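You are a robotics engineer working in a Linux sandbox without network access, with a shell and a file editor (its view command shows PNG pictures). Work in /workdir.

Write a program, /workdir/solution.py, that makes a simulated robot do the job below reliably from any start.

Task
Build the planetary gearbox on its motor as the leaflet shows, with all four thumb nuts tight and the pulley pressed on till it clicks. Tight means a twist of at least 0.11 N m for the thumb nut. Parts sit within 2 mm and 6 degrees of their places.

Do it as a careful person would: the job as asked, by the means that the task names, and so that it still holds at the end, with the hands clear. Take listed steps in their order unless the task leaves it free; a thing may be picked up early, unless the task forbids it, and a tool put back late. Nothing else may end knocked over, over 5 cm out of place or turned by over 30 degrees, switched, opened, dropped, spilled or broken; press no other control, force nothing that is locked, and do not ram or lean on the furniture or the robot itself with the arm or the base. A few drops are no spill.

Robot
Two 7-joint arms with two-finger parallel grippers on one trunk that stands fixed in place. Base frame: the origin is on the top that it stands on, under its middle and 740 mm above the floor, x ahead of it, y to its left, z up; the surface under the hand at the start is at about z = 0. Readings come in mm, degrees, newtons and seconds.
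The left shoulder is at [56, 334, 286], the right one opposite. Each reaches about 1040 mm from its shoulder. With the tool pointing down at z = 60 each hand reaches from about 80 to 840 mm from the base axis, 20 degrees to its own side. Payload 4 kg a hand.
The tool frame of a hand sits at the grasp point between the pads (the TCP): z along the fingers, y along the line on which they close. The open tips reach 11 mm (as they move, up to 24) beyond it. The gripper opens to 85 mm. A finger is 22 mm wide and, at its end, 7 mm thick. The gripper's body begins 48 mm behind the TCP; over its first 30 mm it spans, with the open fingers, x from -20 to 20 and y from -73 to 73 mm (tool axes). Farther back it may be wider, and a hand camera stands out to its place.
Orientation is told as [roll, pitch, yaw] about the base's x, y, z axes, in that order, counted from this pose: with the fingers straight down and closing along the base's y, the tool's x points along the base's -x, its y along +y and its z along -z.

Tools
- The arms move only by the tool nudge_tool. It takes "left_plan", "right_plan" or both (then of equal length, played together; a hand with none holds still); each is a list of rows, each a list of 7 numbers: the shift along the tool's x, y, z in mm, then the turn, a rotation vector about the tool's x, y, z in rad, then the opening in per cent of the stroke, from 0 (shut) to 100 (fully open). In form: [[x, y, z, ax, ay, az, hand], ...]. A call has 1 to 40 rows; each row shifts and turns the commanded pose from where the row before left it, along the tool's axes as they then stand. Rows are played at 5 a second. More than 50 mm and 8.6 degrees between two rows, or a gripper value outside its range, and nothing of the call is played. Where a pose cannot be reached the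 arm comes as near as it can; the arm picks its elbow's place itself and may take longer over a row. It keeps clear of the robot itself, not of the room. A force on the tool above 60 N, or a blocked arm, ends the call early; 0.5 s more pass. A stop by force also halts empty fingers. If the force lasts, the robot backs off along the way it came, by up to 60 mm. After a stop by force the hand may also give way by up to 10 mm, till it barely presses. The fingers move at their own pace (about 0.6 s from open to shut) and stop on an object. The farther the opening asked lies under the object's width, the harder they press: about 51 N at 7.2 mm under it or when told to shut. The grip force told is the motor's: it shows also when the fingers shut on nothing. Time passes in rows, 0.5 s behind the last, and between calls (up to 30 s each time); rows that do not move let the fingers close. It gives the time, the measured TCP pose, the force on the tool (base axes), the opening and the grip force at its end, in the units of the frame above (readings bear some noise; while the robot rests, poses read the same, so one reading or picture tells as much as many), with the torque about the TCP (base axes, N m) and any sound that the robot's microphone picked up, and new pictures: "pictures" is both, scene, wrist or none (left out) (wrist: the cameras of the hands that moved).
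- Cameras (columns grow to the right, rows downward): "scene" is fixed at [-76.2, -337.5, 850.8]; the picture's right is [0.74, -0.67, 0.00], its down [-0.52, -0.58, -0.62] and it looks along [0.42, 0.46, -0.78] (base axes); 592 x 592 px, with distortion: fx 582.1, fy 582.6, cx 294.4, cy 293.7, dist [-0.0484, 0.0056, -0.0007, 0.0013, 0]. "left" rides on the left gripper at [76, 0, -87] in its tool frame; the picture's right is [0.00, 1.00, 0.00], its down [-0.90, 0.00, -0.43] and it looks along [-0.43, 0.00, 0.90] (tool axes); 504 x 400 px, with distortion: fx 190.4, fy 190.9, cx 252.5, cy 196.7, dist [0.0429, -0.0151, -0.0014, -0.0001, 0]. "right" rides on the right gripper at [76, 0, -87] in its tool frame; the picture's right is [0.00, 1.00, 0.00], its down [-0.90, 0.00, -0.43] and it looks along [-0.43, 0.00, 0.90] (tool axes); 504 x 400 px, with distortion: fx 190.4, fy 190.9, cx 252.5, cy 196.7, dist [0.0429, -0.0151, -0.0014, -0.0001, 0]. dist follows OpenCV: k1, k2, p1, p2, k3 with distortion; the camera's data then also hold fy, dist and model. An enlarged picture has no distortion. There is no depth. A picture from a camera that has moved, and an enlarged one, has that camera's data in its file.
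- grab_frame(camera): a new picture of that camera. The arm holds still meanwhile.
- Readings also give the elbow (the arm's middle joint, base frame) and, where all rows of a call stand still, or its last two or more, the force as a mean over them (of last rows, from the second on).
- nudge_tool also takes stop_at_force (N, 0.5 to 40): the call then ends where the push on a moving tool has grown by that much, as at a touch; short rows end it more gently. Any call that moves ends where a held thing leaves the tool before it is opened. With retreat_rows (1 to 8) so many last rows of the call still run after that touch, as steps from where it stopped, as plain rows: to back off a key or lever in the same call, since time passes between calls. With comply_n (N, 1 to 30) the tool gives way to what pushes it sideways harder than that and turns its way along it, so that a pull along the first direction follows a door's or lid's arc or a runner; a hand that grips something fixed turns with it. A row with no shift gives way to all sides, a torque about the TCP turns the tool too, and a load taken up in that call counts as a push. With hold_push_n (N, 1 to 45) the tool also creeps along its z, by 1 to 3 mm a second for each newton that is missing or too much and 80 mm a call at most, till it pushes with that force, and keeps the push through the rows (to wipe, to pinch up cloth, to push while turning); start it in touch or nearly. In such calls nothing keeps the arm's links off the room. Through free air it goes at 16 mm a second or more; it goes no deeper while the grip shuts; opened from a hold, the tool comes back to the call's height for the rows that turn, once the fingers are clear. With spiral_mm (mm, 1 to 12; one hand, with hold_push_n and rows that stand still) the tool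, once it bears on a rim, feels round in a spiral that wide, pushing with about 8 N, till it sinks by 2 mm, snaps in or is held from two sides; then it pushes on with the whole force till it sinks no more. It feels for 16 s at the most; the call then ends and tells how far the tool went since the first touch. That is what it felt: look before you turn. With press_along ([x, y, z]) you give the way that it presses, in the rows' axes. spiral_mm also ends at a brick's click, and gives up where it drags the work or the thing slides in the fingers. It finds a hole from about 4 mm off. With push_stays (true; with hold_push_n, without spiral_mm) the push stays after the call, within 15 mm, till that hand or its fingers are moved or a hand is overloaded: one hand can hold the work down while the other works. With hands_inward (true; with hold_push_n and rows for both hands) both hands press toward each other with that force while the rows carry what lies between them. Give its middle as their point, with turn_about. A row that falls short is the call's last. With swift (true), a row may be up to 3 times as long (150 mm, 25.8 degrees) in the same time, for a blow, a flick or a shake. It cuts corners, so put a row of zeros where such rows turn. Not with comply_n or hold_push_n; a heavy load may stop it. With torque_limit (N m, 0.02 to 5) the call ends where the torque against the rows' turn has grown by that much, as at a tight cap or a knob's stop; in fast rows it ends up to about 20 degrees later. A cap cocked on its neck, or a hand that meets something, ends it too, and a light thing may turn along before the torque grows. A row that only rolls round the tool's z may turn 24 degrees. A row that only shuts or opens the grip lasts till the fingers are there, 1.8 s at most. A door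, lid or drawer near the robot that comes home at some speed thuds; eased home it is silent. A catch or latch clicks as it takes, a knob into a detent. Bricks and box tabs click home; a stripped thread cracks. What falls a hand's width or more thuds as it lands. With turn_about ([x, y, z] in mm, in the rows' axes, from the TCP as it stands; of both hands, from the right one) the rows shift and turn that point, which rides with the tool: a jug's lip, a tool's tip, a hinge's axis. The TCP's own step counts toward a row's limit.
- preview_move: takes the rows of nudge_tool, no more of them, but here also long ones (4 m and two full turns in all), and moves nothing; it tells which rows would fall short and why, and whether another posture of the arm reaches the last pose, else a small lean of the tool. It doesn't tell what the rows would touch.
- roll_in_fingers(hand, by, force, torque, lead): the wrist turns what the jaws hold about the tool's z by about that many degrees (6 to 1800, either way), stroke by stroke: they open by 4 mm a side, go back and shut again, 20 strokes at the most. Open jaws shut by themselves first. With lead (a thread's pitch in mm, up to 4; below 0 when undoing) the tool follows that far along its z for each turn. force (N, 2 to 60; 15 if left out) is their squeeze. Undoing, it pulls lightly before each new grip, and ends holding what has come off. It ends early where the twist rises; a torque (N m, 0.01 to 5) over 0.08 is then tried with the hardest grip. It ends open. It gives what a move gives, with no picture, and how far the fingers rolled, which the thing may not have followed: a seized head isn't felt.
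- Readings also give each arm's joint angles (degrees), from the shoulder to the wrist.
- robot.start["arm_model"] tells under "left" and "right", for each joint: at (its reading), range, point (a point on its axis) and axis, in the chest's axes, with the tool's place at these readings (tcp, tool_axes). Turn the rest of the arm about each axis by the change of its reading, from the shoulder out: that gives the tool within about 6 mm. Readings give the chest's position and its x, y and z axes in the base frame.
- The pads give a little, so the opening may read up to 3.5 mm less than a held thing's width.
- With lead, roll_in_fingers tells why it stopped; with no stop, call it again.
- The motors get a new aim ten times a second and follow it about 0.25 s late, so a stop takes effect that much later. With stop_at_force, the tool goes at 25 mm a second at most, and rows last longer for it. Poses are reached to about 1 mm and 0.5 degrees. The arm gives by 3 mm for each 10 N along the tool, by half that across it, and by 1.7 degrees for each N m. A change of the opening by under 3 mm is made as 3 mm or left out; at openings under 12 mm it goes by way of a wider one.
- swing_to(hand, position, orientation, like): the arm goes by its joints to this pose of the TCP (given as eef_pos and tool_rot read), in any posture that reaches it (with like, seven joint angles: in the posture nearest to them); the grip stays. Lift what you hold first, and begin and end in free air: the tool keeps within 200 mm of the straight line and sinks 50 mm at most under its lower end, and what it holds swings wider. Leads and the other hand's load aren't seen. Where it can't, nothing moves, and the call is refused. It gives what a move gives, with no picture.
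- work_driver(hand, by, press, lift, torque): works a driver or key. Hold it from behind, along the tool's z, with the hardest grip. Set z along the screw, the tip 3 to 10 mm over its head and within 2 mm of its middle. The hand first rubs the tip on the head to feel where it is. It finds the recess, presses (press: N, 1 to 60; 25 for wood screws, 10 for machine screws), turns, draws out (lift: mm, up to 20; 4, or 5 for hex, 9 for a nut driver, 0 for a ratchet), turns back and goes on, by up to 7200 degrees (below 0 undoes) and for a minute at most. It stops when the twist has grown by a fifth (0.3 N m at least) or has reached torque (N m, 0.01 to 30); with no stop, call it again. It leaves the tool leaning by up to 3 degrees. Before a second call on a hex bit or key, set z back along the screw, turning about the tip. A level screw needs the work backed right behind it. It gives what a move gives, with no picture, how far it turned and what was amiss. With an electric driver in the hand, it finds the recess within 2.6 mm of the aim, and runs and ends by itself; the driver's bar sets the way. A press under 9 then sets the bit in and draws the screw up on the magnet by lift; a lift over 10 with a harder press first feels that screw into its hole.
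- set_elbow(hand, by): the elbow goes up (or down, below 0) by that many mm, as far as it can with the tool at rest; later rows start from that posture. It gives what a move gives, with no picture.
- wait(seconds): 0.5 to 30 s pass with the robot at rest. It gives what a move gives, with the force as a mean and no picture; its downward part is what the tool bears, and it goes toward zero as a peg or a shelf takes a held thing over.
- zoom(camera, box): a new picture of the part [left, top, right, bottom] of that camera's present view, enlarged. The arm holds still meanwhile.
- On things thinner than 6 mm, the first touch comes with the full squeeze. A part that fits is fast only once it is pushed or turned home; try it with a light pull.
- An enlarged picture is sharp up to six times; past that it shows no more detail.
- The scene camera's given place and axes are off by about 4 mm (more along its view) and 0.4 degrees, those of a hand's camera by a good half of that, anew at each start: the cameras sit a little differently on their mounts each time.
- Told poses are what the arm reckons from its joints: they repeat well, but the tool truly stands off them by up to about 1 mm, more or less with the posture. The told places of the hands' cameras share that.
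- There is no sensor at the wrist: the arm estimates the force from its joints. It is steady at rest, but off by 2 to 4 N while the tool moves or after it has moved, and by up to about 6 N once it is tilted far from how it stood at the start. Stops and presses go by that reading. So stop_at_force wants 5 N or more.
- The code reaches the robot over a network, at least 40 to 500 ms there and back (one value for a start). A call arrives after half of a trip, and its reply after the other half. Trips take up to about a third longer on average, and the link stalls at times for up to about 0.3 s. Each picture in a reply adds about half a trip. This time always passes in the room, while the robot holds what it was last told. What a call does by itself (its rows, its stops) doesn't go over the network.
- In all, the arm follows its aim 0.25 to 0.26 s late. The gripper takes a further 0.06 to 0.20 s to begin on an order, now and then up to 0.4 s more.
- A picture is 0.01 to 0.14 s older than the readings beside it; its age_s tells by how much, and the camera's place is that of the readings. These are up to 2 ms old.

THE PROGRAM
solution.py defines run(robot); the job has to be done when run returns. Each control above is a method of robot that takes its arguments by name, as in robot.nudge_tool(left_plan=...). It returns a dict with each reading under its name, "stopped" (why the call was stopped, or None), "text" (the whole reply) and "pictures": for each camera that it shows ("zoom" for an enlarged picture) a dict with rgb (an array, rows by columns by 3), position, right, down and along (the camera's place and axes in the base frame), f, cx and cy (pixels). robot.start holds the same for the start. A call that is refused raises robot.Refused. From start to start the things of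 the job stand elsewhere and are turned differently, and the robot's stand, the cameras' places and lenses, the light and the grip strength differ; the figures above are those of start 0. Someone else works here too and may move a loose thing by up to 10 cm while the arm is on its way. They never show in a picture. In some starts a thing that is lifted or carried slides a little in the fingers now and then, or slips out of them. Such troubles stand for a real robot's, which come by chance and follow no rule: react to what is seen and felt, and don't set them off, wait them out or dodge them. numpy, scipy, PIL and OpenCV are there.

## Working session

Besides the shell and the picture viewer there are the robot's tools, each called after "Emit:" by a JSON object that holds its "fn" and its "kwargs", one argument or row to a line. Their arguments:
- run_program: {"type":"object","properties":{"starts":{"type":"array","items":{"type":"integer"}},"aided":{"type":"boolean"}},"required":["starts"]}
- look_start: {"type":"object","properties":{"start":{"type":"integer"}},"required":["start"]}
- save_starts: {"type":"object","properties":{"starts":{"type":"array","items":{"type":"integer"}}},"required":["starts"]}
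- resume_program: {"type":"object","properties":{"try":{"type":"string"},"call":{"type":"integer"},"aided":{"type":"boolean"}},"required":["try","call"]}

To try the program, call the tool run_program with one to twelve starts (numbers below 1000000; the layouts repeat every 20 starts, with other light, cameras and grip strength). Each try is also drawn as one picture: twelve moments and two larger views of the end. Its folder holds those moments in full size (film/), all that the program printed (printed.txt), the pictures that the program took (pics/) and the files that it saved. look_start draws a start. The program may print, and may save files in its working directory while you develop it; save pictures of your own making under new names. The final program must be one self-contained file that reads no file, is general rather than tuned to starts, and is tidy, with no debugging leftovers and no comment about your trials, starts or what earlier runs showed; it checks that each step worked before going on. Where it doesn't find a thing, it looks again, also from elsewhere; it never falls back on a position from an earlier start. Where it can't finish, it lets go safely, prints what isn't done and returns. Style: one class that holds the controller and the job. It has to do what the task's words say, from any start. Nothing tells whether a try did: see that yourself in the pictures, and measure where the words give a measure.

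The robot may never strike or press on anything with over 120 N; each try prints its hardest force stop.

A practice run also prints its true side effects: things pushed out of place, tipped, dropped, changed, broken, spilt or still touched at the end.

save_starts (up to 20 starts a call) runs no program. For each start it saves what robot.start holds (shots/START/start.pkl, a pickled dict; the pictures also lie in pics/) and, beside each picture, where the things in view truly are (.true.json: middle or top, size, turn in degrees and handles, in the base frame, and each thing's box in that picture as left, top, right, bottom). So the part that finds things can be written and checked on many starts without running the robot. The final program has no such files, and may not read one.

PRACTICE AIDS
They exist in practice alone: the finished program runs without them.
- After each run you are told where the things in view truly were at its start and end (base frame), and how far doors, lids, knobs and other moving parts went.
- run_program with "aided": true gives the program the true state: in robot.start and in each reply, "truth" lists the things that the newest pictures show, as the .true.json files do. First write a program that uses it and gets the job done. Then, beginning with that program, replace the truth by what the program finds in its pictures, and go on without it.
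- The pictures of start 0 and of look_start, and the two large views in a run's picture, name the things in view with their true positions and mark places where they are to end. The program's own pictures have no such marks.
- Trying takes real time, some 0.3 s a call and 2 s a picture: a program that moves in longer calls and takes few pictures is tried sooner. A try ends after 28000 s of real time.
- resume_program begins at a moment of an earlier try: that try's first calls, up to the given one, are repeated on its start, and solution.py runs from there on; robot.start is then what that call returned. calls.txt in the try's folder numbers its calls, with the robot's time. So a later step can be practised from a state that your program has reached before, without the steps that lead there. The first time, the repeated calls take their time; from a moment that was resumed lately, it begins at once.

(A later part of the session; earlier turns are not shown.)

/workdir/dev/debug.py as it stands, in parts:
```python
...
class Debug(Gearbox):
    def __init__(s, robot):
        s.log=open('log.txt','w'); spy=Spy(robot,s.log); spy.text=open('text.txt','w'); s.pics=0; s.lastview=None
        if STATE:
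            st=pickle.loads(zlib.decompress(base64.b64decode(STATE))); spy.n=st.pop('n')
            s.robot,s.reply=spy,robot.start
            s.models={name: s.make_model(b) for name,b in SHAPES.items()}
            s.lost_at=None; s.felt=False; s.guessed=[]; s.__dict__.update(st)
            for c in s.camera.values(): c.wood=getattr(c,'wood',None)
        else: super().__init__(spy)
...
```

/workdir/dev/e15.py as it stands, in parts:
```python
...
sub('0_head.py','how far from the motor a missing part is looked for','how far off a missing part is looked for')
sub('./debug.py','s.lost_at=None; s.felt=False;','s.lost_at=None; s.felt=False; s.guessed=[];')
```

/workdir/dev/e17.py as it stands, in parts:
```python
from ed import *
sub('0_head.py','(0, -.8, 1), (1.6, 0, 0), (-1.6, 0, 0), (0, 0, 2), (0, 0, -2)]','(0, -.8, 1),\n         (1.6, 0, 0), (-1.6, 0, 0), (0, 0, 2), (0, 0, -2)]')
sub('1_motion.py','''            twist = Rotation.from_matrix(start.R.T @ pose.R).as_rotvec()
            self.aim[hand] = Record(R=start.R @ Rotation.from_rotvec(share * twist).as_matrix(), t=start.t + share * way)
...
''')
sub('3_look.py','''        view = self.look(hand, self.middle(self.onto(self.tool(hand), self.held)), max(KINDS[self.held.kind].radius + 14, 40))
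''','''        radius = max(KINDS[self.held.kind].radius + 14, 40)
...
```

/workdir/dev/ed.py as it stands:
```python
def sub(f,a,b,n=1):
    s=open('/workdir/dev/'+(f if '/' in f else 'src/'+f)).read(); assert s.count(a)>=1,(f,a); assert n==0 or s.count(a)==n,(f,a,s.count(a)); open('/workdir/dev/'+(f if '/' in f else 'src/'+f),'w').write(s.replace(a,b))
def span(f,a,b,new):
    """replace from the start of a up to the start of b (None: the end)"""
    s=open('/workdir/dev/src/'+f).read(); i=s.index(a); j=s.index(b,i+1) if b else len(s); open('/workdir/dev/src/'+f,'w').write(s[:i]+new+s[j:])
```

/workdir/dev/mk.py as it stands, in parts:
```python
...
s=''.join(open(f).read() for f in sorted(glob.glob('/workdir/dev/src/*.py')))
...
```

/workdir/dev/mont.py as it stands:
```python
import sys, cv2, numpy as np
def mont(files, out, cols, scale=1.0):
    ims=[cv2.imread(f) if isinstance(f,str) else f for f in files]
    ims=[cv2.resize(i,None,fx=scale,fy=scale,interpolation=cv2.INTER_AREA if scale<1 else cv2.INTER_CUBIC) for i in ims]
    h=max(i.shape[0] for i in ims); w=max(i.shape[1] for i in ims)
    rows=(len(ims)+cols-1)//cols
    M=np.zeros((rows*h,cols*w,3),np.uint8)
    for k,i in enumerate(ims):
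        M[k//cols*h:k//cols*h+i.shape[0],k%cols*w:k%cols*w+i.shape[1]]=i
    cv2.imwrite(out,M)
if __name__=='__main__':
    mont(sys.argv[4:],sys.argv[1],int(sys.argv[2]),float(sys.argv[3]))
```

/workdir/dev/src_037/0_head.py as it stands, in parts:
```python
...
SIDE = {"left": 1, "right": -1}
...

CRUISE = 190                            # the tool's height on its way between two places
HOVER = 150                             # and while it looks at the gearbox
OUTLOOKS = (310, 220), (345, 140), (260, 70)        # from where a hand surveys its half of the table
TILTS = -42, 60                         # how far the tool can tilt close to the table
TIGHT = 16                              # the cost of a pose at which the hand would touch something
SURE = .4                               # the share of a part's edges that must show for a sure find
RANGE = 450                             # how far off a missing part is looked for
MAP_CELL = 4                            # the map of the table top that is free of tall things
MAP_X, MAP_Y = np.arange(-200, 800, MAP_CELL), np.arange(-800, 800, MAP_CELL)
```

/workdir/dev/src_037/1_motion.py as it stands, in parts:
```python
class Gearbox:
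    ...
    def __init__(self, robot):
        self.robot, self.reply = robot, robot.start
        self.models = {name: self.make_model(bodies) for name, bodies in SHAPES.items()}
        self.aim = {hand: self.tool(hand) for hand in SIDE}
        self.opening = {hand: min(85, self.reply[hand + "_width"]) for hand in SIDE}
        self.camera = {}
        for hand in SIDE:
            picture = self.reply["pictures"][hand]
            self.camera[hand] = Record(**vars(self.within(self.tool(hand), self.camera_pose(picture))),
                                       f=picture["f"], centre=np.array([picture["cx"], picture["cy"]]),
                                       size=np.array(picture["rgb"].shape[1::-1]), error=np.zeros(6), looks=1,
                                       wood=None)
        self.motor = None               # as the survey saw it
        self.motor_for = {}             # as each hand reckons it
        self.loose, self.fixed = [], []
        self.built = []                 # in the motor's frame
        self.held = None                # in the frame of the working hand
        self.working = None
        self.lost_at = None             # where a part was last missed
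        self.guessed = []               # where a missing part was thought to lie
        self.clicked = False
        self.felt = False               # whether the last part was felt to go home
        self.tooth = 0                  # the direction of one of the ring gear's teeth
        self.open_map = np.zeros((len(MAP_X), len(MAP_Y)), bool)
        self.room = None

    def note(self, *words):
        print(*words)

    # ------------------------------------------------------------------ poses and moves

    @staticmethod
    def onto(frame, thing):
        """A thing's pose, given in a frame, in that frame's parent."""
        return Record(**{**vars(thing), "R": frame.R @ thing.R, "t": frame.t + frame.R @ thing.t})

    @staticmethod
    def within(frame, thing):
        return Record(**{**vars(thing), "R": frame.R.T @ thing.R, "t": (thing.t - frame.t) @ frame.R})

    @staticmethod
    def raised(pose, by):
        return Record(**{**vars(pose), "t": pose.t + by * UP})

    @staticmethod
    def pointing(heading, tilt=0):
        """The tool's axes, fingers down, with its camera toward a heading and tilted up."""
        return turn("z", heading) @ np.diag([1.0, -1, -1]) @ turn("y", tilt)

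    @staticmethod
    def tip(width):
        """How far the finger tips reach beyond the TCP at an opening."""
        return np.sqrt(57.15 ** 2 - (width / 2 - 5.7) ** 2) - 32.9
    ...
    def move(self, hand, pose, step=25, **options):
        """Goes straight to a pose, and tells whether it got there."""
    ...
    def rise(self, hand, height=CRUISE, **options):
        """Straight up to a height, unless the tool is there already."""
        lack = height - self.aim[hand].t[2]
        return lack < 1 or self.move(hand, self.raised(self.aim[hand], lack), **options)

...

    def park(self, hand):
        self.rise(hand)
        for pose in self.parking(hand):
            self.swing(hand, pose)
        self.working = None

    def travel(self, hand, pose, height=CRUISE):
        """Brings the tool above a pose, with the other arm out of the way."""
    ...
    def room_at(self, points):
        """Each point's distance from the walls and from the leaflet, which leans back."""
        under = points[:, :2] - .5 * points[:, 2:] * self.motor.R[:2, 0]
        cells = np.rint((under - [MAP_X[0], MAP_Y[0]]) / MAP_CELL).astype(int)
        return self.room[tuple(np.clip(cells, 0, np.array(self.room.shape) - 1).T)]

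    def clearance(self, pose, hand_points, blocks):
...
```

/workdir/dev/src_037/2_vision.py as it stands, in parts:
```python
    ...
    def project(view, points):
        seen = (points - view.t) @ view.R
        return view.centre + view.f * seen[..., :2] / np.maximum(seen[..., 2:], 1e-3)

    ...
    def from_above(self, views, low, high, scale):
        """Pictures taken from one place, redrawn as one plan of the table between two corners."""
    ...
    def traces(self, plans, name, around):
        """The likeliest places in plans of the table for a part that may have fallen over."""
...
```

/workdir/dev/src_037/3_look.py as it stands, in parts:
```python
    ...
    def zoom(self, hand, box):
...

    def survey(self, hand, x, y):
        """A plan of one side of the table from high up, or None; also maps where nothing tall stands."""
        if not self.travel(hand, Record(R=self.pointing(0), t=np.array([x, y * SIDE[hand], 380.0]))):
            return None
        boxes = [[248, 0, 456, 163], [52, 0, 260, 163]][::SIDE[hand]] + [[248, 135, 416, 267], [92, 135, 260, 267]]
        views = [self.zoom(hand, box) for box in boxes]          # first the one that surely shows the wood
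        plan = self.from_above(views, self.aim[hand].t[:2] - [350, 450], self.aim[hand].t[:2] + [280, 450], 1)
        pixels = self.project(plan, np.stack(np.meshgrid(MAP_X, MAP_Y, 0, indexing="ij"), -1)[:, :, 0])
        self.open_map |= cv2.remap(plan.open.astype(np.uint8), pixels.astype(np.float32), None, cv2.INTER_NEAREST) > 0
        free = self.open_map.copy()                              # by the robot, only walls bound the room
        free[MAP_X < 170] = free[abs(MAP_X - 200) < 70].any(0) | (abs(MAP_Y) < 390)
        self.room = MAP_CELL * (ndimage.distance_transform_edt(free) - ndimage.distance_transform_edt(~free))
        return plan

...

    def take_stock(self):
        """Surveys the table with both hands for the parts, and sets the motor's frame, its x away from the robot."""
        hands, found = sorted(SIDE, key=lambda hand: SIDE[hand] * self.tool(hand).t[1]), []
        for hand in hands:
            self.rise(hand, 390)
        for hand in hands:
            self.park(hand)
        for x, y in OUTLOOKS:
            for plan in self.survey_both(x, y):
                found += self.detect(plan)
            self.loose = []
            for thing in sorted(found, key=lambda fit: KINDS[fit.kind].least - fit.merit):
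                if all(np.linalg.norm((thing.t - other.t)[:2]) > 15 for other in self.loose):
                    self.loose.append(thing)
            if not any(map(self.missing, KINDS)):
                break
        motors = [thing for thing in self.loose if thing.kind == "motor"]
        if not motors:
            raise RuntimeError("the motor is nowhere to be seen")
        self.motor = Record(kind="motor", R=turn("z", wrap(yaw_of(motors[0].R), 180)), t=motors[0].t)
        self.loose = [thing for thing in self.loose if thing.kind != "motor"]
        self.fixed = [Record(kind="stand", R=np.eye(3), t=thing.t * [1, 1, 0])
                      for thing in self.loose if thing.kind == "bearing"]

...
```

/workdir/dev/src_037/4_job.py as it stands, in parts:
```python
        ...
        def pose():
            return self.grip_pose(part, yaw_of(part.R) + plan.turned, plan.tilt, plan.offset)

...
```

View /workdir/dev/m.png

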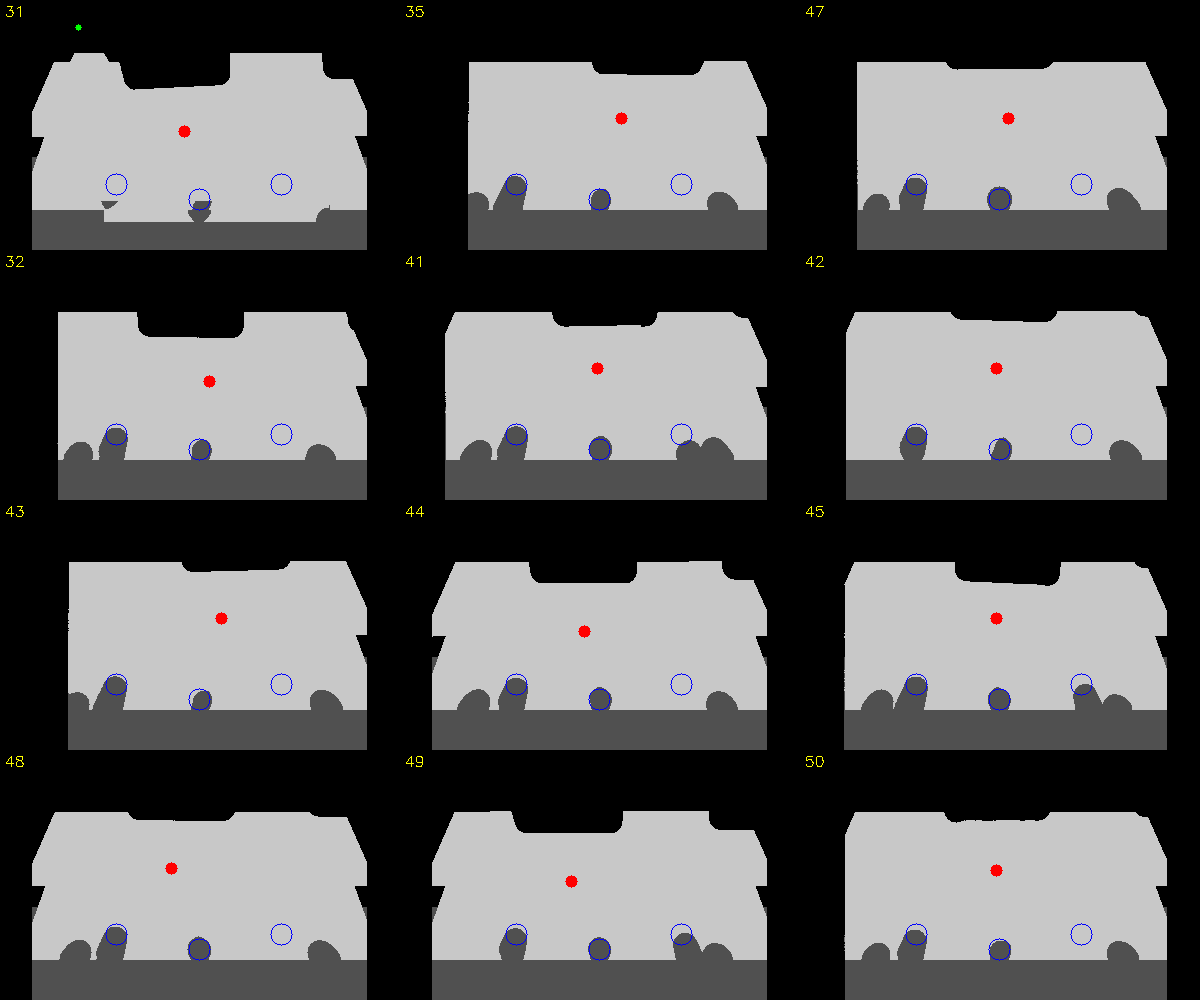

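```bash
cd /workdir/runs; python - <<'EOF'
import glob,re,numpy as np
for d in sorted(glob.glob('0[23]*_start*')):
    if d[:3] in ('036','030','032','033'): continue
    try: L=[l for l in open(d+'/log.txt') if not l.startswith('      #')]
    except: continue
    lost=None; out=[]
    for l in L:
        if l.startswith('== state'): st=l.split()[-1]
        if l.startswith('LOST'):
            lost=np.array(re.findall(r'-?[\d.]+',l),float)
        m=re.match(r'examine (\w+) \[(.*?)\] found \[(.*?)\] (\S+) (\S+) (\S+) (\S+)',l)
        if m and lost is not None and float(m[6])>.4 and float(m[7])>.1:
            p=np.array(m[3].split(),float); out.append(f'{m[1][:4]} z{lost[2]:.0f} d{np.linalg.norm((p-lost)[:2]):.0f}@{p[0]:.0f},{p[1]:.0f}'); lost=None
    if lost is not None: out.append(f'{st} UNFOUND {lost}')
    if out: print(d, ' | '.join(out))
EOF
grep -h -A18 '== state.*bearing' /dev/null; for s in 47 35; do grep -v '^      #' 038_start$s/log.txt | grep '^   press' | cut -c10-70 | tr '\n' ';'; echo; done; cat 03[48]*/log.txt | grep '^   press' | awk '$3>55{print $2,$3,$5,$6,$7}' | tr '\n' ';'; cat /workdir/dev/x10.py
```

```text
020_start2 end UNFOUND [306.5  24.8 105.7]
020_start3 end UNFOUND [319.4  15.7 168. ]
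020_start4 end UNFOUND [ 289.  -140.9  107.7]
020_start6 end UNFOUND [ 339.1 -220.4  190.3]
020_start9 end UNFOUND [401.3 315.6  39.6]
027_start1 bear z191 d50@316,-61
027_start6 plat z190 d17@278,108 | nut z149 d87@395,-525
029_start6 ring z184 d9@270,-105 | plan z198 d76@414,84 | cove z130 d142@84,-35
031_start0 sun z187 d65@304,98
031_start16 sun z118 d23@225,42 | carr z175 d118@460,182 | end UNFOUND [243.65  58.16 140.  ]
031_start2 sun z150 d34@418,112 | carr z164 d49@339,-67 | ring z131 d3@320,11 | plan z164 d47@493,-15 | plan z183 d27@323,-5
031_start7 sun z160 d105@500,32 | ring z178 d3@250,109 | plan z126 d1@336,-39 | plan z158 d30@213,-159 | plan z147 d24@319,-81
034_start20 carr z172 d22@331,189
034_start25 nut z190 d100@220,-220
034_start27 nut z47 d76@183,-102 | nut z166 d32@470,-83 | nut z155 d95@137,-148 | nut z35 d23@224,-67 | nut z36 d24@234,-65 | nut z52 d175@69,161 | nut z108 d14@45,170 | nut z158 d88@130,327
034_start29 nut z48 d0@109,143
035_start1 nut z190 d32@400,-243
035_start18 pull z40 d23@269,-68
035_start4 ring z125 d49@309,315 | sun z190 d266@451,245 | nut z184 d153@239,214 | bear z176 d2@266,-136
038_start31 end UNFOUND [355.5 329.8 189.6]
038_start32 bear z170 d91@180,-28
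038_start43 plan z191 d119@408,30
038_start48 ring z190 d41@442,236 | nut z154 d50@450,6
038_start49 ring z190 d27@294,308
038_start50 carr z192 d94@440,193
103.65 0.80 None [-1.9  2.1] [-0.42 -0.26];101.95 13.80 None [-3.7 -0.8] [-0.42  0.14];97.35 23.20 None [-4.7 -3.5] [-0.42  0.44];89.15 23.70 None [-5.1 -2.4] [-0.72 -0.06];88.65 39.90 None [-8.2 -6. ] [-1.02 -0.36];82.75 35.90 None [-4.7 -5.3] [-0.82 -0.26];82.75 47.30 None [-6.7 -7.8] [-0.72 -0.26];82.75 50.60 None [-6.7 -6.9] [-1.12  0.14];94.23 0.30 None [ 0.5 -1.5] [0.11 0.42];91.13 10.60 None [-0.5 -1.6] [0.31 0.02];89.83 27.10 snap [-3.7 -4.7] [0.31 0.02];
105.25 -0.90 None [-1.7 -0.1] [-0.22  0.03];101.75 9.80 None [-3.4 -2.4] [0.18 0.13];97.55 18.30 None [-3.8 -2.5] [-0.02 -0.17];89.85 19.10 None [-4.4 -2.2] [-0.02 -0.07];82.65 23.80 None [-2.6 -1.5] [-0.32 -0.07];82.55 40.70 None [-5.5 -4.2] [-0.32 -0.07];82.55 50.30 None [-7.2 -6. ] [-0.32  0.03];94.63 1.10 None [0.2 1.1] [-0.21 -0.47];91.13 10.20 None [-1.5 -0.4] [0.69 1.03];90.63 27.90 None [-2.8 -1.5] [0.59 1.03];89.53 43.90 snap [-4.2 -3.7] [0.59 1.03];
def main(g):
    rng=np.random.default_rng(int(abs(g.reply['left_eef_pos'][0]*1000+g.reply['right_eef_pos'][1]*77)))
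    g.take_stock()
    for hand in SIDE: g.calibrate(hand)
    names=['nut','nut']+list(rng.choice(['nut','planet','planet','sun','pulley','pulley','bearing','plate','carrier','cover','ring'],5,replace=False))
    for name in names:
        g.save(name)
        goal=Record(kind=name,R=np.eye(3),t=np.r_[{'nut':(24,24),'planet':(15.75,0)}.get(name,(0,0)),FITS[name].seat])
        def get():
            for _ in range(8):
                with suppress(InterruptedError): return g.fetch(goal)
                g.hunt(name)
        try:
            hand=get().hand
            true=g.held; g.held=Record(**vars(true)); g.held.R=turn('y',rng.choice([-1,1,1])*100)@true.R
            pose=next(p for p in g.plan_rest(hand) if g.travel(hand,p)); g.held=true
            pose=g.raised(pose,rng.uniform(50,160)); g.move(hand,pose)
            g.opening[hand]=g.held.width+10; g.held=None
            g.move(hand,Record(R=pose.R@turn('y',rng.uniform(-5,5)),t=pose.t+np.r_[rng.normal(0,8,2),0]),step=4); g.grip(hand,g.opening[hand])
            g.lost_at=pose.t; g.note('DROP',name,'table',pose.t); g.hunt(name)
            if g.missing(name): raise RuntimeError('not found')
            hidden=[p for p in g.loose[:-1] if p.kind==name]; g.loose[-1].merit=9
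            hand=get().hand; g.note('GOT'); g.set_down(hand)
        except InterruptedError: g.hunt(name)
        except (RuntimeError,StopIteration) as e:
            g.note('RuntimeError:',e)
            if g.held: g.set_down(g.working)
    g.withdraw()
```

```bash
cd /workdir/dev; cat > e18.py <<'EOF'
from ed import *
sub('0_head.py','''OUTLOOKS = (310, 220), (345, 140), (260, 70)        # from where a hand surveys its half of the table
''','''FAR = 500                               # beyond this x, the leaflet may stand in a hand's way
''')
sub('0_head.py','''CRUISE = 190 ''','''# From where a hand surveys its half of the table: x, y and the tool's tilt.
OUTLOOKS = (310, 220, 0), (345, 140, 0), (260, 70, 0), (380, 330, 30)

CRUISE = 190 ''')
sub('0_head.py','RANGE = 450','RANGE = 500')
sub('0_head.py','''        self.room = None
''','''        self.room = None
        self.back_wall = np.inf         # how far it is behind the motor, once it has been seen
''')
sub('1_motion.py','''    def park(self, hand):
        self.rise(hand)
''','''    @staticmethod
    def gate(pose):
        """From where a far pose is reached in a straight line, past the leaflet."""
        return Record(R=pose.R, t=np.array([FAR - 50, pose.t[1], 300]))

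    def clear(self, hand):
        """Lifts the tool to where it can swing freely."""
        self.rise(hand)
        if self.aim[hand].t[0] > FAR:
            self.move(hand, self.gate(self.aim[hand]))

    def park(self, hand):
        self.clear(hand)
''')
sub('1_motion.py','''        self.rise(hand)
        halfway =''','''        if above.t[0] > FAR:
            return self.travel(hand, self.gate(above)) and self.move(hand, above, stop_at_force=20)
        self.clear(hand)
        halfway =''')
sub('1_motion.py','''        return self.room[tuple(np.clip(cells, 0, np.array(self.room.shape) - 1).T)]
''','''        return np.minimum(self.room[tuple(np.clip(cells, 0, np.array(self.room.shape) - 1).T)],
                          self.back_wall - (points - self.motor.t) @ self.motor.R[:, 0])
''')
span('3_look.py','    def survey(self, hand, x, y):','    def take_stock(','''    def survey(self, hand, x, y, tilt):
        """A plan of one side of the table from high up, or None; also maps where nothing tall stands."""
        if not self.travel(hand, Record(R=self.pointing(0, tilt), t=np.array([x, y * SIDE[hand], 380.0]))):
            return None
        boxes = [[248, 0, 456, 163], [52, 0, 260, 163]][::SIDE[hand]] + [[248, 135, 416, 267], [92, 135, 260, 267]]
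        views = [self.zoom(hand, box) for box in boxes]          # first the one that surely shows the wood
        middle = self.aim[hand].t[:2] + [7 * tilt, 0]
        plan = self.from_above(views, middle - [350, 450], middle + [280, 450], 1)
        cells = np.stack(np.meshgrid(MAP_X, MAP_Y, 0, indexing="ij"), -1)[:, :, 0]
        pixels = self.project(plan, cells).astype(np.float32)
        self.open_map |= cv2.remap(plan.open.astype(np.uint8), pixels, None, cv2.INTER_NEAREST) > 0
        free = self.open_map.copy()                              # by the robot, only walls bound the room
        free[MAP_X < 170] = free[abs(MAP_X - 200) < 70].any(0) | (abs(MAP_Y) < 390)
        free[MAP_X > FAR - 50] = np.logical_and.accumulate(free[MAP_X > FAR - 50])
        self.room = MAP_CELL * (ndimage.distance_transform_edt(free) - ndimage.distance_transform_edt(~free))
        if tilt and self.motor:
            self.back_wall = np.percentile((cells[free] - self.motor.t) @ self.motor.R[:, 0], 99.9)
        return plan

    def survey_both(self, outlook):
        """Plans of both sides of the table, beginning with the hand that is at work."""
        plans = [self.survey(hand, *outlook) for hand in sorted(SIDE, key=lambda hand: hand != self.working)]
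        return [plan for plan in plans if plan]

''')
sub('3_look.py','''        for x, y in OUTLOOKS:
            for plan in self.survey_both(x, y):''','''        for outlook in OUTLOOKS[:-1]:
            for plan in self.survey_both(outlook):''')
sub('3_look.py','''        for x, y in OUTLOOKS:
            for point in self.traces(self.survey_both(x, y), name, around):
                yield point, 15
            if (x, y) == OUTLOOKS[0]:''','''        for outlook in OUTLOOKS:
            for point in self.traces(self.survey_both(outlook), name, around):
                yield point, 15
            if outlook == OUTLOOKS[0]:''')
sub('3_look.py','if tilt and self.motor:','if tilt:')
sub('./debug.py' if False else '../dev/debug.py','s.guessed=[];','s.guessed=[]; s.back_wall=np.inf;')
EOF
python e18.py; cat x9.py; cat > x12.py <<'EOF'
def main(g):
    g.take_stock()
    for k,plan in enumerate(g.survey_both(OUTLOOKS[-1])):
        im=plan.rgb[:,:,::-1].copy(); im[~plan.open]//=2; im[~plan.open,2]+=60
        cv2.imwrite(f'plan{k}.jpg',im)
    g.note('back',g.back_wall,g.motor.t); print('back',g.back_wall,g.motor.t)
EOF
python mk.py debug x12.py
```

```text
def main(g):
    name,number=STEPS[len(g.built)]
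    g.rise(g.working)
    g.add(name,number); g.withdraw()
1694 linesTraceback (most recent call last):
  File "/workdir/dev/e18.py", line 10, in <module>
    sub('0_head.py','''        self.room = None
    ~~~^^^^^^^^^^^^^^^^^^^^^^^^^^^^^^^^^^^^^^^^
    ''','''        self.room = None
    ^^^^^^^^^^^^^^^^^^^^^^^^^^^^^^^
            self.back_wall = np.inf         # how far it is behind the motor, once it has been seen
            ^^^^^^^^^^^^^^^^^^^^^^^^^^^^^^^^^^^^^^^^^^^^^^^^^^^^^^^^^^^^^^^^^^^^^^^^^^^^^^^^^^^^^^^
    ''')
    ^^^^
  File "/workdir/dev/ed.py", line 2, in sub
    s=open('/workdir/dev/'+(f if '/' in f else 'src/'+f)).read(); assert s.count(a)>=1,(f,a); assert n==0 or s.count(a)==n,(f,a,s.count(a)); open('/workdir/dev/'+(f if '/' in f else 'src/'+f),'w').write(s.replace(a,b))
                                                                         ^^^^^^^^^^^^^
AssertionError: ('0_head.py', '        self.room = None\n')
```

Emit:
{"fn": "run_program", "kwargs": {
  "starts": [31,35,56,26,48,43],
  "aided": true
}}

```text
start 31: the program ran to its end; ended at 22 s after 6 calls; force stops 0; side effects: none; picture: runs/039_start31/film.png
truly, at the start (base frame, mm): sun gear middle [221.0, 146.0, 9.0], turned -36.0 degrees; planet carrier middle [181.0, 24.0, 14.0], turned -106.0 degrees; ring gear middle [337.0, 290.0, 9.0], turned -98.0 degrees; planet gear middle [161.0, 353.0, 9.0], turned -17.0 degrees; planet gear middle [109.0, 216.0, 9.0], turned 19.0 degrees; planet gear middle [299.0, 363.0, 9.0], turned -89.0 degrees; output plate middle [304.0, 169.0, 17.0], turned 135.0 degrees; gearbox cover middle [338.0, -62.0, 12.0], turned -32.0 degrees; output bearing middle [260.0, -65.0, 15.0], turned -90.0 degrees; thumb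 nut middle [140.0, 109.0, 7.0], turned -136.0 degrees; thumb nut middle [394.0, -203.0, 7.0], turned -31.0 degrees; thumb nut middle [398.0, 59.0, 7.0], turned -53.0 degrees; thumb nut middle [378.0, 13.0, 7.0], turned -5.0 degrees; belt pulley middle [249.0, 294.0, 9.0], turned -110.0 degrees; leaflet middle [543.0, 87.0, 133.0], turned -87.0 degrees
truly, at the end (base frame, mm): sun gear middle [221.0, 146.0, 9.0], turned -36.0 degrees; planet carrier middle [181.0, 24.0, 14.0], turned -106.0 degrees; ring gear middle [337.0, 290.0, 9.0], turned -98.0 degrees; planet gear middle [161.0, 353.0, 9.0], turned -17.0 degrees; planet gear middle [109.0, 216.0, 9.0], turned 19.0 degrees; planet gear middle [299.0, 363.0, 9.0], turned -89.0 degrees; output plate middle [304.0, 169.0, 17.0], turned 135.0 degrees; gearbox cover middle [338.0, -62.0, 12.0], turned -32.0 degrees; output bearing middle [260.0, -65.0, 15.0], turned -90.0 degrees; thumb nut middle [140.0, 109.0, 7.0], turned -136.0 degrees; thumb nut middle [394.0, -203.0, 7.0], turned -31.0 degrees; thumb nut middle [398.0, 59.0, 7.0], turned -53.0 degrees; thumb nut middle [378.0, 13.0, 7.0], turned -5.0 degrees; belt pulley middle [249.0, 294.0, 9.0], turned -110.0 degrees
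ValueError: too many values to unpack (expected 2)

start 35: the program ran to its end; ended at 22 s after 6 calls; force stops 0; side effects: none; picture: runs/039_start35/film.png
truly, at the start (base frame, mm): sun gear middle [221.0, -103.0, 9.0], turned 118.0 degrees; planet carrier middle [241.0, 103.0, 14.0], turned -96.0 degrees; ring gear middle [331.0, 102.0, 9.0], turned -63.0 degrees; planet gear middle [290.0, 230.0, 9.0], turned 131.0 degrees; planet gear middle [149.0, -110.0, 9.0], turned -166.0 degrees; planet gear middle [223.0, 11.0, 9.0], turned 125.0 degrees; output plate middle [467.0, 114.0, 17.0], turned -158.0 degrees; gearbox cover middle [162.0, -252.0, 12.0], turned 49.0 degrees; output bearing middle [310.0, -215.0, 15.0], turned -90.0 degrees; thumb nut middle [459.0, -19.0, 7.0], turned 154.0 degrees; thumb nut middle [373.0, -258.0, 7.0], turned -147.0 degrees; thumb nut middle [150.0, -69.0, 7.0], turned 115.0 degrees; thumb nut middle [409.0, -214.0, 7.0], turned -127.0 degrees; belt pulley middle [268.0, 177.0, 9.0], turned -143.0 degrees; leaflet middle [594.0, -179.0, 133.0], turned -90.0 degrees
truly, at the end (base frame, mm): sun gear middle [221.0, -103.0, 9.0], turned 118.0 degrees; planet carrier middle [241.0, 103.0, 14.0], turned -96.0 degrees; ring gear middle [331.0, 102.0, 9.0], turned -63.0 degrees; planet gear middle [290.0, 230.0, 9.0], turned 131.0 degrees; planet gear middle [149.0, -110.0, 9.0], turned -166.0 degrees; planet gear middle [223.0, 11.0, 9.0], turned 125.0 degrees; output plate middle [467.0, 114.0, 17.0], turned -158.0 degrees; gearbox cover middle [162.0, -252.0, 12.0], turned 49.0 degrees; output bearing middle [310.0, -215.0, 15.0], turned -90.0 degrees; thumb nut middle [459.0, -19.0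, 7.0], turned 154.0 degrees; thumb nut middle [373.0, -258.0, 7.0], turned -147.0 degrees; thumb nut middle [150.0, -69.0, 7.0], turned 115.0 degrees; thumb nut middle [409.0, -214.0, 7.0], turned -127.0 degrees; belt pulley middle [268.0, 177.0, 9.0], turned -143.0 degrees
ValueError: too many values to unpack (expected 2)

start 56: the program ran to its end; ended at 23 s after 6 calls; force stops 0; side effects: none; picture: runs/039_start56/film.png
truly, at the start (base frame, mm): sun gear middle [123.0, -132.0, 9.0], turned 74.0 degrees; planet carrier middle [407.0, 286.0, 14.0], turned 171.0 degrees; ring gear middle [221.0, 409.0, 9.0], turned 52.0 degrees; planet gear middle [209.0, -25.0, 9.0], turned 111.0 degrees; planet gear middle [108.0, 179.0, 9.0], turned -156.0 degrees; planet gear middle [432.0, 102.0, 9.0], turned 29.0 degrees; output plate middle [301.0, 227.0, 17.0], turned 137.0 degrees; gearbox cover middle [348.0, 16.0, 12.0], turned 77.0 degrees; output bearing middle [138.0, -18.0, 15.0], turned -135.0 degrees; thumb nut middle [288.0, -87.0, 7.0], turned 36.0 degrees; thumb nut middle [86.0, -198.0, 7.0], turned 68.0 degrees; thumb nut middle [195.0, 281.0, 7.0], turned -16.0 degrees; thumb nut middle [226.0, -144.0, 7.0], turned -74.0 degrees; belt pulley middle [15.0, -169.0, 9.0], turned 77.0 degrees; leaflet middle [437.0, -141.0, 133.0], turned -135.0 degrees
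truly, at the end (base frame, mm): sun gear middle [123.0, -132.0, 9.0], turned 74.0 degrees; planet carrier middle [407.0, 286.0, 14.0], turned 171.0 degrees; ring gear middle [221.0, 409.0, 9.0], turned 52.0 degrees; planet gear middle [209.0, -25.0, 9.0], turned 111.0 degrees; planet gear middle [108.0, 179.0, 9.0], turned -156.0 degrees; planet gear middle [432.0, 102.0, 9.0], turned 29.0 degrees; output plate middle [301.0, 227.0, 17.0], turned 137.0 degrees; gearbox cover middle [348.0, 16.0, 12.0], turned 77.0 degrees; output bearing middle [138.0, -18.0, 15.0], turned -135.0 degrees; thumb nut middle [288.0, -87.0, 7.0], turned 36.0 degrees; thumb nut middle [86.0, -198.0, 7.0], turned 68.0 degrees; thumb nut middle [195.0, 281.0, 7.0], turned -16.0 degrees; thumb nut middle [226.0, -144.0, 7.0], turned -74.0 degrees; belt pulley middle [15.0, -169.0, 9.0], turned 77.0 degrees
ValueError: too many values to unpack (expected 2)

start 26: the program ran to its end; ended at 22 s after 6 calls; force stops 0; side effects: none; picture: runs/039_start26/film.png
truly, at the start (base frame, mm): sun gear middle [360.0, -275.0, 9.0], turned -85.0 degrees; planet carrier middle [187.0, 44.0, 14.0], turned -100.0 degrees; ring gear middle [261.0, -108.0, 9.0], turned 91.0 degrees; planet gear middle [320.0, -61.0, 9.0], turned 80.0 degrees; planet gear middle [240.0, -205.0, 9.0], turned 152.0 degrees; planet gear middle [397.0, 108.0, 9.0], turned 41.0 degrees; output plate middle [209.0, 168.0, 17.0], turned -98.0 degrees; gearbox cover middle [238.0, -402.0, 12.0], turned -40.0 degrees; output bearing middle [310.0, -315.0, 15.0], turned -90.0 degrees; thumb nut middle [432.0, -255.0, 7.0], turned -140.0 degrees; thumb nut middle [373.0, -441.0, 7.0], turned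 -123.0 degrees; thumb nut middle [314.0, 0.0, 7.0], turned -171.0 degrees; thumb nut middle [159.0, -269.0, 7.0], turned 102.0 degrees; belt pulley middle [124.0, -447.0, 9.0], turned -150.0 degrees; leaflet middle [610.0, -136.0, 133.0], turned -88.0 degrees
truly, at the end (base frame, mm): sun gear middle [360.0, -275.0, 9.0], turned -85.0 degrees; planet carrier middle [187.0, 44.0, 14.0], turned -100.0 degrees; ring gear middle [261.0, -108.0, 9.0], turned 91.0 degrees; planet gear middle [320.0, -61.0, 9.0], turned 80.0 degrees; planet gear middle [240.0, -205.0, 9.0], turned 152.0 degrees; planet gear middle [397.0, 108.0, 9.0], turned 41.0 degrees; output plate middle [209.0, 168.0, 17.0], turned -98.0 degrees; gearbox cover middle [238.0, -402.0, 12.0], turned -40.0 degrees; output bearing middle [310.0, -315.0, 15.0], turned -90.0 degrees; thumb nut middle [432.0, -255.0, 7.0], turned -140.0 degrees; thumb nut middle [373.0, -441.0, 7.0], turned -123.0 degrees; thumb nut middle [314.0, 0.0, 7.0], turned -171.0 degrees; thumb nut middle [159.0, -269.0, 7.0], turned 102.0 degrees; belt pulley middle [124.0, -447.0, 9.0], turned -150.0 degrees
ValueError: too many values to unpack (expected 2)

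start 48: the program ran to its end; ended at 24 s after 6 calls; force stops 0; side effects: none; picture: runs/039_start48/film.png
truly, at the start (base frame, mm): sun gear middle [158.0, 228.0, 9.0], turned -53.0 degrees; planet carrier middle [452.0, 235.0, 14.0], turned -156.0 degrees; ring gear middle [204.0, 346.0, 9.0], turned -16.0 degrees; planet gear middle [442.0, 86.0, 9.0], turned 125.0 degrees; planet gear middle [461.0, 148.0, 9.0], turned 74.0 degrees; planet gear middle [438.0, 360.0, 9.0], turned -164.0 degrees; output plate middle [262.0, 215.0, 17.0], turned 152.0 degrees; gearbox cover middle [283.0, -256.0, 12.0], turned 66.0 degrees; output bearing middle [310.0, -15.0, 15.0], turned -90.0 degrees; thumb nut middle [317.0, 308.0, 7.0], turned 126.0 degrees; thumb nut middle [152.0, 82.0, 7.0], turned 17.0 degrees; thumb nut middle [401.0, 20.0, 7.0], turned -135.0 degrees; thumb nut middle [313.0, -75.0, 7.0], turned 171.0 degrees; belt pulley middle [133.0, -143.0, 9.0], turned -19.0 degrees; leaflet middle [608.0, 68.0, 133.0], turned -91.0 degrees
truly, at the end (base frame, mm): sun gear middle [158.0, 228.0, 9.0], turned -53.0 degrees; planet carrier middle [452.0, 235.0, 14.0], turned -156.0 degrees; ring gear middle [204.0, 346.0, 9.0], turned -16.0 degrees; planet gear middle [442.0, 86.0, 9.0], turned 125.0 degrees; planet gear middle [461.0, 148.0, 9.0], turned 74.0 degrees; planet gear middle [438.0, 360.0, 9.0], turned -164.0 degrees; output plate middle [262.0, 215.0, 17.0], turned 152.0 degrees; gearbox cover middle [283.0, -256.0, 12.0], turned 66.0 degrees; output bearing middle [310.0, -15.0, 15.0], turned -90.0 degrees; thumb nut middle [317.0, 308.0, 7.0], turned 126.0 degrees; thumb nut middle [152.0, 82.0, 7.0], turned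 17.0 degrees; thumb nut middle [401.0, 20.0, 7.0], turned -135.0 degrees; thumb nut middle [313.0, -75.0, 7.0], turned 171.0 degrees; belt pulley middle [133.0, -143.0, 9.0], turned -19.0 degrees
ValueError: too many values to unpack (expected 2)

start 43: the program ran to its end; ended at 20 s after 6 calls; force stops 0; side effects: none; picture: runs/039_start43/film.png
truly, at the start (base frame, mm): sun gear middle [219.0, -225.0, 9.0], turned 57.0 degrees; planet carrier middle [191.0, -110.0, 14.0], turned -165.0 degrees; ring gear middle [276.0, 285.0, 9.0], turned 110.0 degrees; planet gear middle [396.0, 146.0, 9.0], turned -135.0 degrees; planet gear middle [321.0, 13.0, 9.0], turned 74.0 degrees; planet gear middle [408.0, -52.0, 9.0], turned -50.0 degrees; output plate middle [100.0, 137.0, 17.0], turned 68.0 degrees; gearbox cover middle [369.0, -291.0, 12.0], turned -51.0 degrees; output bearing middle [310.0, -215.0, 15.0], turned -90.0 degrees; thumb nut middle [387.0, -155.0, 7.0], turned 41.0 degrees; thumb nut middle [243.0, -413.0, 7.0], turned 25.0 degrees; thumb nut middle [318.0, -402.0, 7.0], turned 93.0 degrees; thumb nut middle [452.0, -81.0, 7.0], turned 16.0 degrees; belt pulley middle [448.0, -248.0, 9.0], turned -84.0 degrees; leaflet middle [608.0, -136.0, 133.0], turned -89.0 degrees
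truly, at the end (base frame, mm): sun gear middle [219.0, -225.0, 9.0], turned 57.0 degrees; planet carrier middle [191.0, -110.0, 14.0], turned -165.0 degrees; ring gear middle [276.0, 285.0, 9.0], turned 110.0 degrees; planet gear middle [396.0, 146.0, 9.0], turned -135.0 degrees; planet gear middle [321.0, 13.0, 9.0], turned 74.0 degrees; planet gear middle [408.0, -52.0, 9.0], turned -50.0 degrees; output plate middle [100.0, 137.0, 17.0], turned 68.0 degrees; gearbox cover middle [369.0, -291.0, 12.0], turned -51.0 degrees; output bearing middle [310.0, -215.0, 15.0], turned -90.0 degrees; thumb nut middle [387.0, -155.0, 7.0], turned 41.0 degrees; thumb nut middle [243.0, -413.0, 7.0], turned 25.0 degrees; thumb nut middle [318.0, -402.0, 7.0], turned 93.0 degrees; thumb nut middle [452.0, -81.0, 7.0], turned 16.0 degrees; belt pulley middle [448.0, -248.0, 9.0], turned -84.0 degrees
ValueError: too many values to unpack (expected 2)
```

```bash
cd /workdir/dev; cp src_037/*.py src/; sed -i "s/^sub('0_head.py','''        self.room = None/sub('1_motion.py','''        self.room = None/" e18.py; python e18.py && python mk.py debug x12.py && grep -c back_wall ../solution.py
```

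```text
1714 lines
5
```

Emit:
{"fn": "run_program", "kwargs": {
  "starts": [31,35,56,48],
  "aided": true
}}

```text
start 31: the program ran to its end; ended at 61 s after 33 calls; force stops 0; side effects: none; picture: runs/040_start31/film.png
truly, at the start (base frame, mm): sun gear middle [221.0, 146.0, 9.0], turned -36.0 degrees; planet carrier middle [181.0, 24.0, 14.0], turned -106.0 degrees; ring gear middle [337.0, 290.0, 9.0], turned -98.0 degrees; planet gear middle [161.0, 353.0, 9.0], turned -17.0 degrees; planet gear middle [109.0, 216.0, 9.0], turned 19.0 degrees; planet gear middle [299.0, 363.0, 9.0], turned -89.0 degrees; output plate middle [304.0, 169.0, 17.0], turned 135.0 degrees; gearbox cover middle [338.0, -62.0, 12.0], turned -32.0 degrees; output bearing middle [260.0, -65.0, 15.0], turned -90.0 degrees; thumb nut middle [140.0, 109.0, 7.0], turned -136.0 degrees; thumb nut middle [394.0, -203.0, 7.0], turned -31.0 degrees; thumb nut middle [398.0, 59.0, 7.0], turned -53.0 degrees; thumb nut middle [378.0, 13.0, 7.0], turned -5.0 degrees; belt pulley middle [249.0, 294.0, 9.0], turned -110.0 degrees; leaflet middle [543.0, 87.0, 133.0], turned -87.0 degrees
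truly, at the end (base frame, mm): sun gear middle [221.0, 146.0, 9.0], turned -36.0 degrees; planet carrier middle [181.0, 24.0, 14.0], turned -106.0 degrees; ring gear middle [337.0, 290.0, 9.0], turned -98.0 degrees; planet gear middle [161.0, 353.0, 9.0], turned -17.0 degrees; planet gear middle [109.0, 216.0, 9.0], turned 19.0 degrees; planet gear middle [299.0, 363.0, 9.0], turned -89.0 degrees; output plate middle [304.0, 169.0, 17.0], turned 135.0 degrees; gearbox cover middle [338.0, -62.0, 12.0], turned -32.0 degrees; output bearing middle [260.0, -65.0, 15.0], turned -90.0 degrees; thumb nut middle [140.0, 109.0, 7.0], turned -136.0 degrees; thumb nut middle [394.0, -203.0, 7.0], turned -31.0 degrees; thumb nut middle [398.0, 59.0, 7.0], turned -53.0 degrees; thumb nut middle [378.0, 13.0, 7.0], turned -5.0 degrees; belt pulley middle [249.0, 294.0, 9.0], turned -110.0 degrees; leaflet middle [543.0, 87.0, 133.0], turned -87.0 degrees
back 495.24619952173117 [268.52  57.21   0.01]

start 35: the program ran to its end; ended at 56 s after 33 calls; force stops 0; side effects: none; picture: runs/040_start35/film.png
truly, at the start (base frame, mm): sun gear middle [221.0, -103.0, 9.0], turned 118.0 degrees; planet carrier middle [241.0, 103.0, 14.0], turned -96.0 degrees; ring gear middle [331.0, 102.0, 9.0], turned -63.0 degrees; planet gear middle [290.0, 230.0, 9.0], turned 131.0 degrees; planet gear middle [149.0, -110.0, 9.0], turned -166.0 degrees; planet gear middle [223.0, 11.0, 9.0], turned 125.0 degrees; output plate middle [467.0, 114.0, 17.0], turned -158.0 degrees; gearbox cover middle [162.0, -252.0, 12.0], turned 49.0 degrees; output bearing middle [310.0, -215.0, 15.0], turned -90.0 degrees; thumb nut middle [459.0, -19.0, 7.0], turned 154.0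 degrees; thumb nut middle [373.0, -258.0, 7.0], turned -147.0 degrees; thumb nut middle [150.0, -69.0, 7.0], turned 115.0 degrees; thumb nut middle [409.0, -214.0, 7.0], turned -127.0 degrees; belt pulley middle [268.0, 177.0, 9.0], turned -143.0 degrees; leaflet middle [594.0, -179.0, 133.0], turned -90.0 degrees
truly, at the end (base frame, mm): sun gear middle [221.0, -103.0, 9.0], turned 118.0 degrees; planet carrier middle [241.0, 103.0, 14.0], turned -96.0 degrees; ring gear middle [331.0, 102.0, 9.0], turned -63.0 degrees; planet gear middle [290.0, 230.0, 9.0], turned 131.0 degrees; planet gear middle [149.0, -110.0, 9.0], turned -166.0 degrees; planet gear middle [223.0, 11.0, 9.0], turned 125.0 degrees; output plate middle [467.0, 114.0, 17.0], turned -158.0 degrees; gearbox cover middle [162.0, -252.0, 12.0], turned 49.0 degrees; output bearing middle [310.0, -215.0, 15.0], turned -90.0 degrees; thumb nut middle [459.0, -19.0, 7.0], turned 154.0 degrees; thumb nut middle [373.0, -258.0, 7.0], turned -147.0 degrees; thumb nut middle [150.0, -69.0, 7.0], turned 115.0 degrees; thumb nut middle [409.0, -214.0, 7.0], turned -127.0 degrees; belt pulley middle [268.0, 177.0, 9.0], turned -143.0 degrees
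back 406.9864234369678 [320.75 -89.92  -0.06]

start 56: the program ran to its end; ended at 64 s after 33 calls; force stops 0; side effects: none; picture: runs/040_start56/film.png
truly, at the start (base frame, mm): sun gear middle [123.0, -132.0, 9.0], turned 74.0 degrees; planet carrier middle [407.0, 286.0, 14.0], turned 171.0 degrees; ring gear middle [221.0, 409.0, 9.0], turned 52.0 degrees; planet gear middle [209.0, -25.0, 9.0], turned 111.0 degrees; planet gear middle [108.0, 179.0, 9.0], turned -156.0 degrees; planet gear middle [432.0, 102.0, 9.0], turned 29.0 degrees; output plate middle [301.0, 227.0, 17.0], turned 137.0 degrees; gearbox cover middle [348.0, 16.0, 12.0], turned 77.0 degrees; output bearing middle [138.0, -18.0, 15.0], turned -135.0 degrees; thumb nut middle [288.0, -87.0, 7.0], turned 36.0 degrees; thumb nut middle [86.0, -198.0, 7.0], turned 68.0 degrees; thumb nut middle [195.0, 281.0, 7.0], turned -16.0 degrees; thumb nut middle [226.0, -144.0, 7.0], turned -74.0 degrees; belt pulley middle [15.0, -169.0, 9.0], turned 77.0 degrees; leaflet middle [437.0, -141.0, 133.0], turned -135.0 degrees
truly, at the end (base frame, mm): sun gear middle [123.0, -132.0, 9.0], turned 74.0 degrees; planet carrier middle [407.0, 286.0, 14.0], turned 171.0 degrees; ring gear middle [221.0, 409.0, 9.0], turned 52.0 degrees; planet gear middle [209.0, -25.0, 9.0], turned 111.0 degrees; planet gear middle [108.0, 179.0, 9.0], turned -156.0 degrees; planet gear middle [432.0, 102.0, 9.0], turned 29.0 degrees; output plate middle [301.0, 227.0, 17.0], turned 137.0 degrees; gearbox cover middle [348.0, 16.0, 12.0], turned 77.0 degrees; output bearing middle [138.0, -18.0, 15.0], turned -135.0 degrees; thumb nut middle [288.0, -87.0, 7.0], turned 36.0 degrees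; thumb nut middle [86.0, -198.0, 7.0], turned 68.0 degrees; thumb nut middle [195.0, 281.0, 7.0], turned -16.0 degrees; thumb nut middle [226.0, -144.0, 7.0], turned -74.0 degrees; belt pulley middle [15.0, -169.0, 9.0], turned 77.0 degrees
back 785.1544686018121 [229.66  67.45  -0.2 ]

start 48: the program ran to its end; ended at 63 s after 33 calls; force stops 0; side effects: none; picture: runs/040_start48/film.png
truly, at the start (base frame, mm): sun gear middle [158.0, 228.0, 9.0], turned -53.0 degrees; planet carrier middle [452.0, 235.0, 14.0], turned -156.0 degrees; ring gear middle [204.0, 346.0, 9.0], turned -16.0 degrees; planet gear middle [442.0, 86.0, 9.0], turned 125.0 degrees; planet gear middle [461.0, 148.0, 9.0], turned 74.0 degrees; planet gear middle [438.0, 360.0, 9.0], turned -164.0 degrees; output plate middle [262.0, 215.0, 17.0], turned 152.0 degrees; gearbox cover middle [283.0, -256.0, 12.0], turned 66.0 degrees; output bearing middle [310.0, -15.0, 15.0], turned -90.0 degrees; thumb nut middle [317.0, 308.0, 7.0], turned 126.0 degrees; thumb nut middle [152.0, 82.0, 7.0], turned 17.0 degrees; thumb nut middle [401.0, 20.0, 7.0], turned -135.0 degrees; thumb nut middle [313.0, -75.0, 7.0], turned 171.0 degrees; belt pulley middle [133.0, -143.0, 9.0], turned -19.0 degrees; leaflet middle [608.0, 68.0, 133.0], turned -91.0 degrees
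truly, at the end (base frame, mm): sun gear middle [158.0, 228.0, 9.0], turned -53.0 degrees; planet carrier middle [452.0, 235.0, 14.0], turned -156.0 degrees; ring gear middle [204.0, 346.0, 9.0], turned -16.0 degrees; planet gear middle [442.0, 86.0, 9.0], turned 125.0 degrees; planet gear middle [461.0, 148.0, 9.0], turned 74.0 degrees; planet gear middle [438.0, 360.0, 9.0], turned -164.0 degrees; output plate middle [262.0, 215.0, 17.0], turned 152.0 degrees; gearbox cover middle [283.0, -256.0, 12.0], turned 66.0 degrees; output bearing middle [310.0, -15.0, 15.0], turned -90.0 degrees; thumb nut middle [317.0, 308.0, 7.0], turned 126.0 degrees; thumb nut middle [152.0, 82.0, 7.0], turned 17.0 degrees; thumb nut middle [401.0, 20.0, 7.0], turned -135.0 degrees; thumb nut middle [313.0, -75.0, 7.0], turned 171.0 degrees; belt pulley middle [133.0, -143.0, 9.0], turned -19.0 degrees
back 411.0135365890447 [321.42 110.83  -0.  ]
```

```bash
cd /workdir/dev; python mont.py m.png 4 .55 ../runs/040_start{31,35,56,48}/plan{0,1}.jpg
```

```text
(no output)
```

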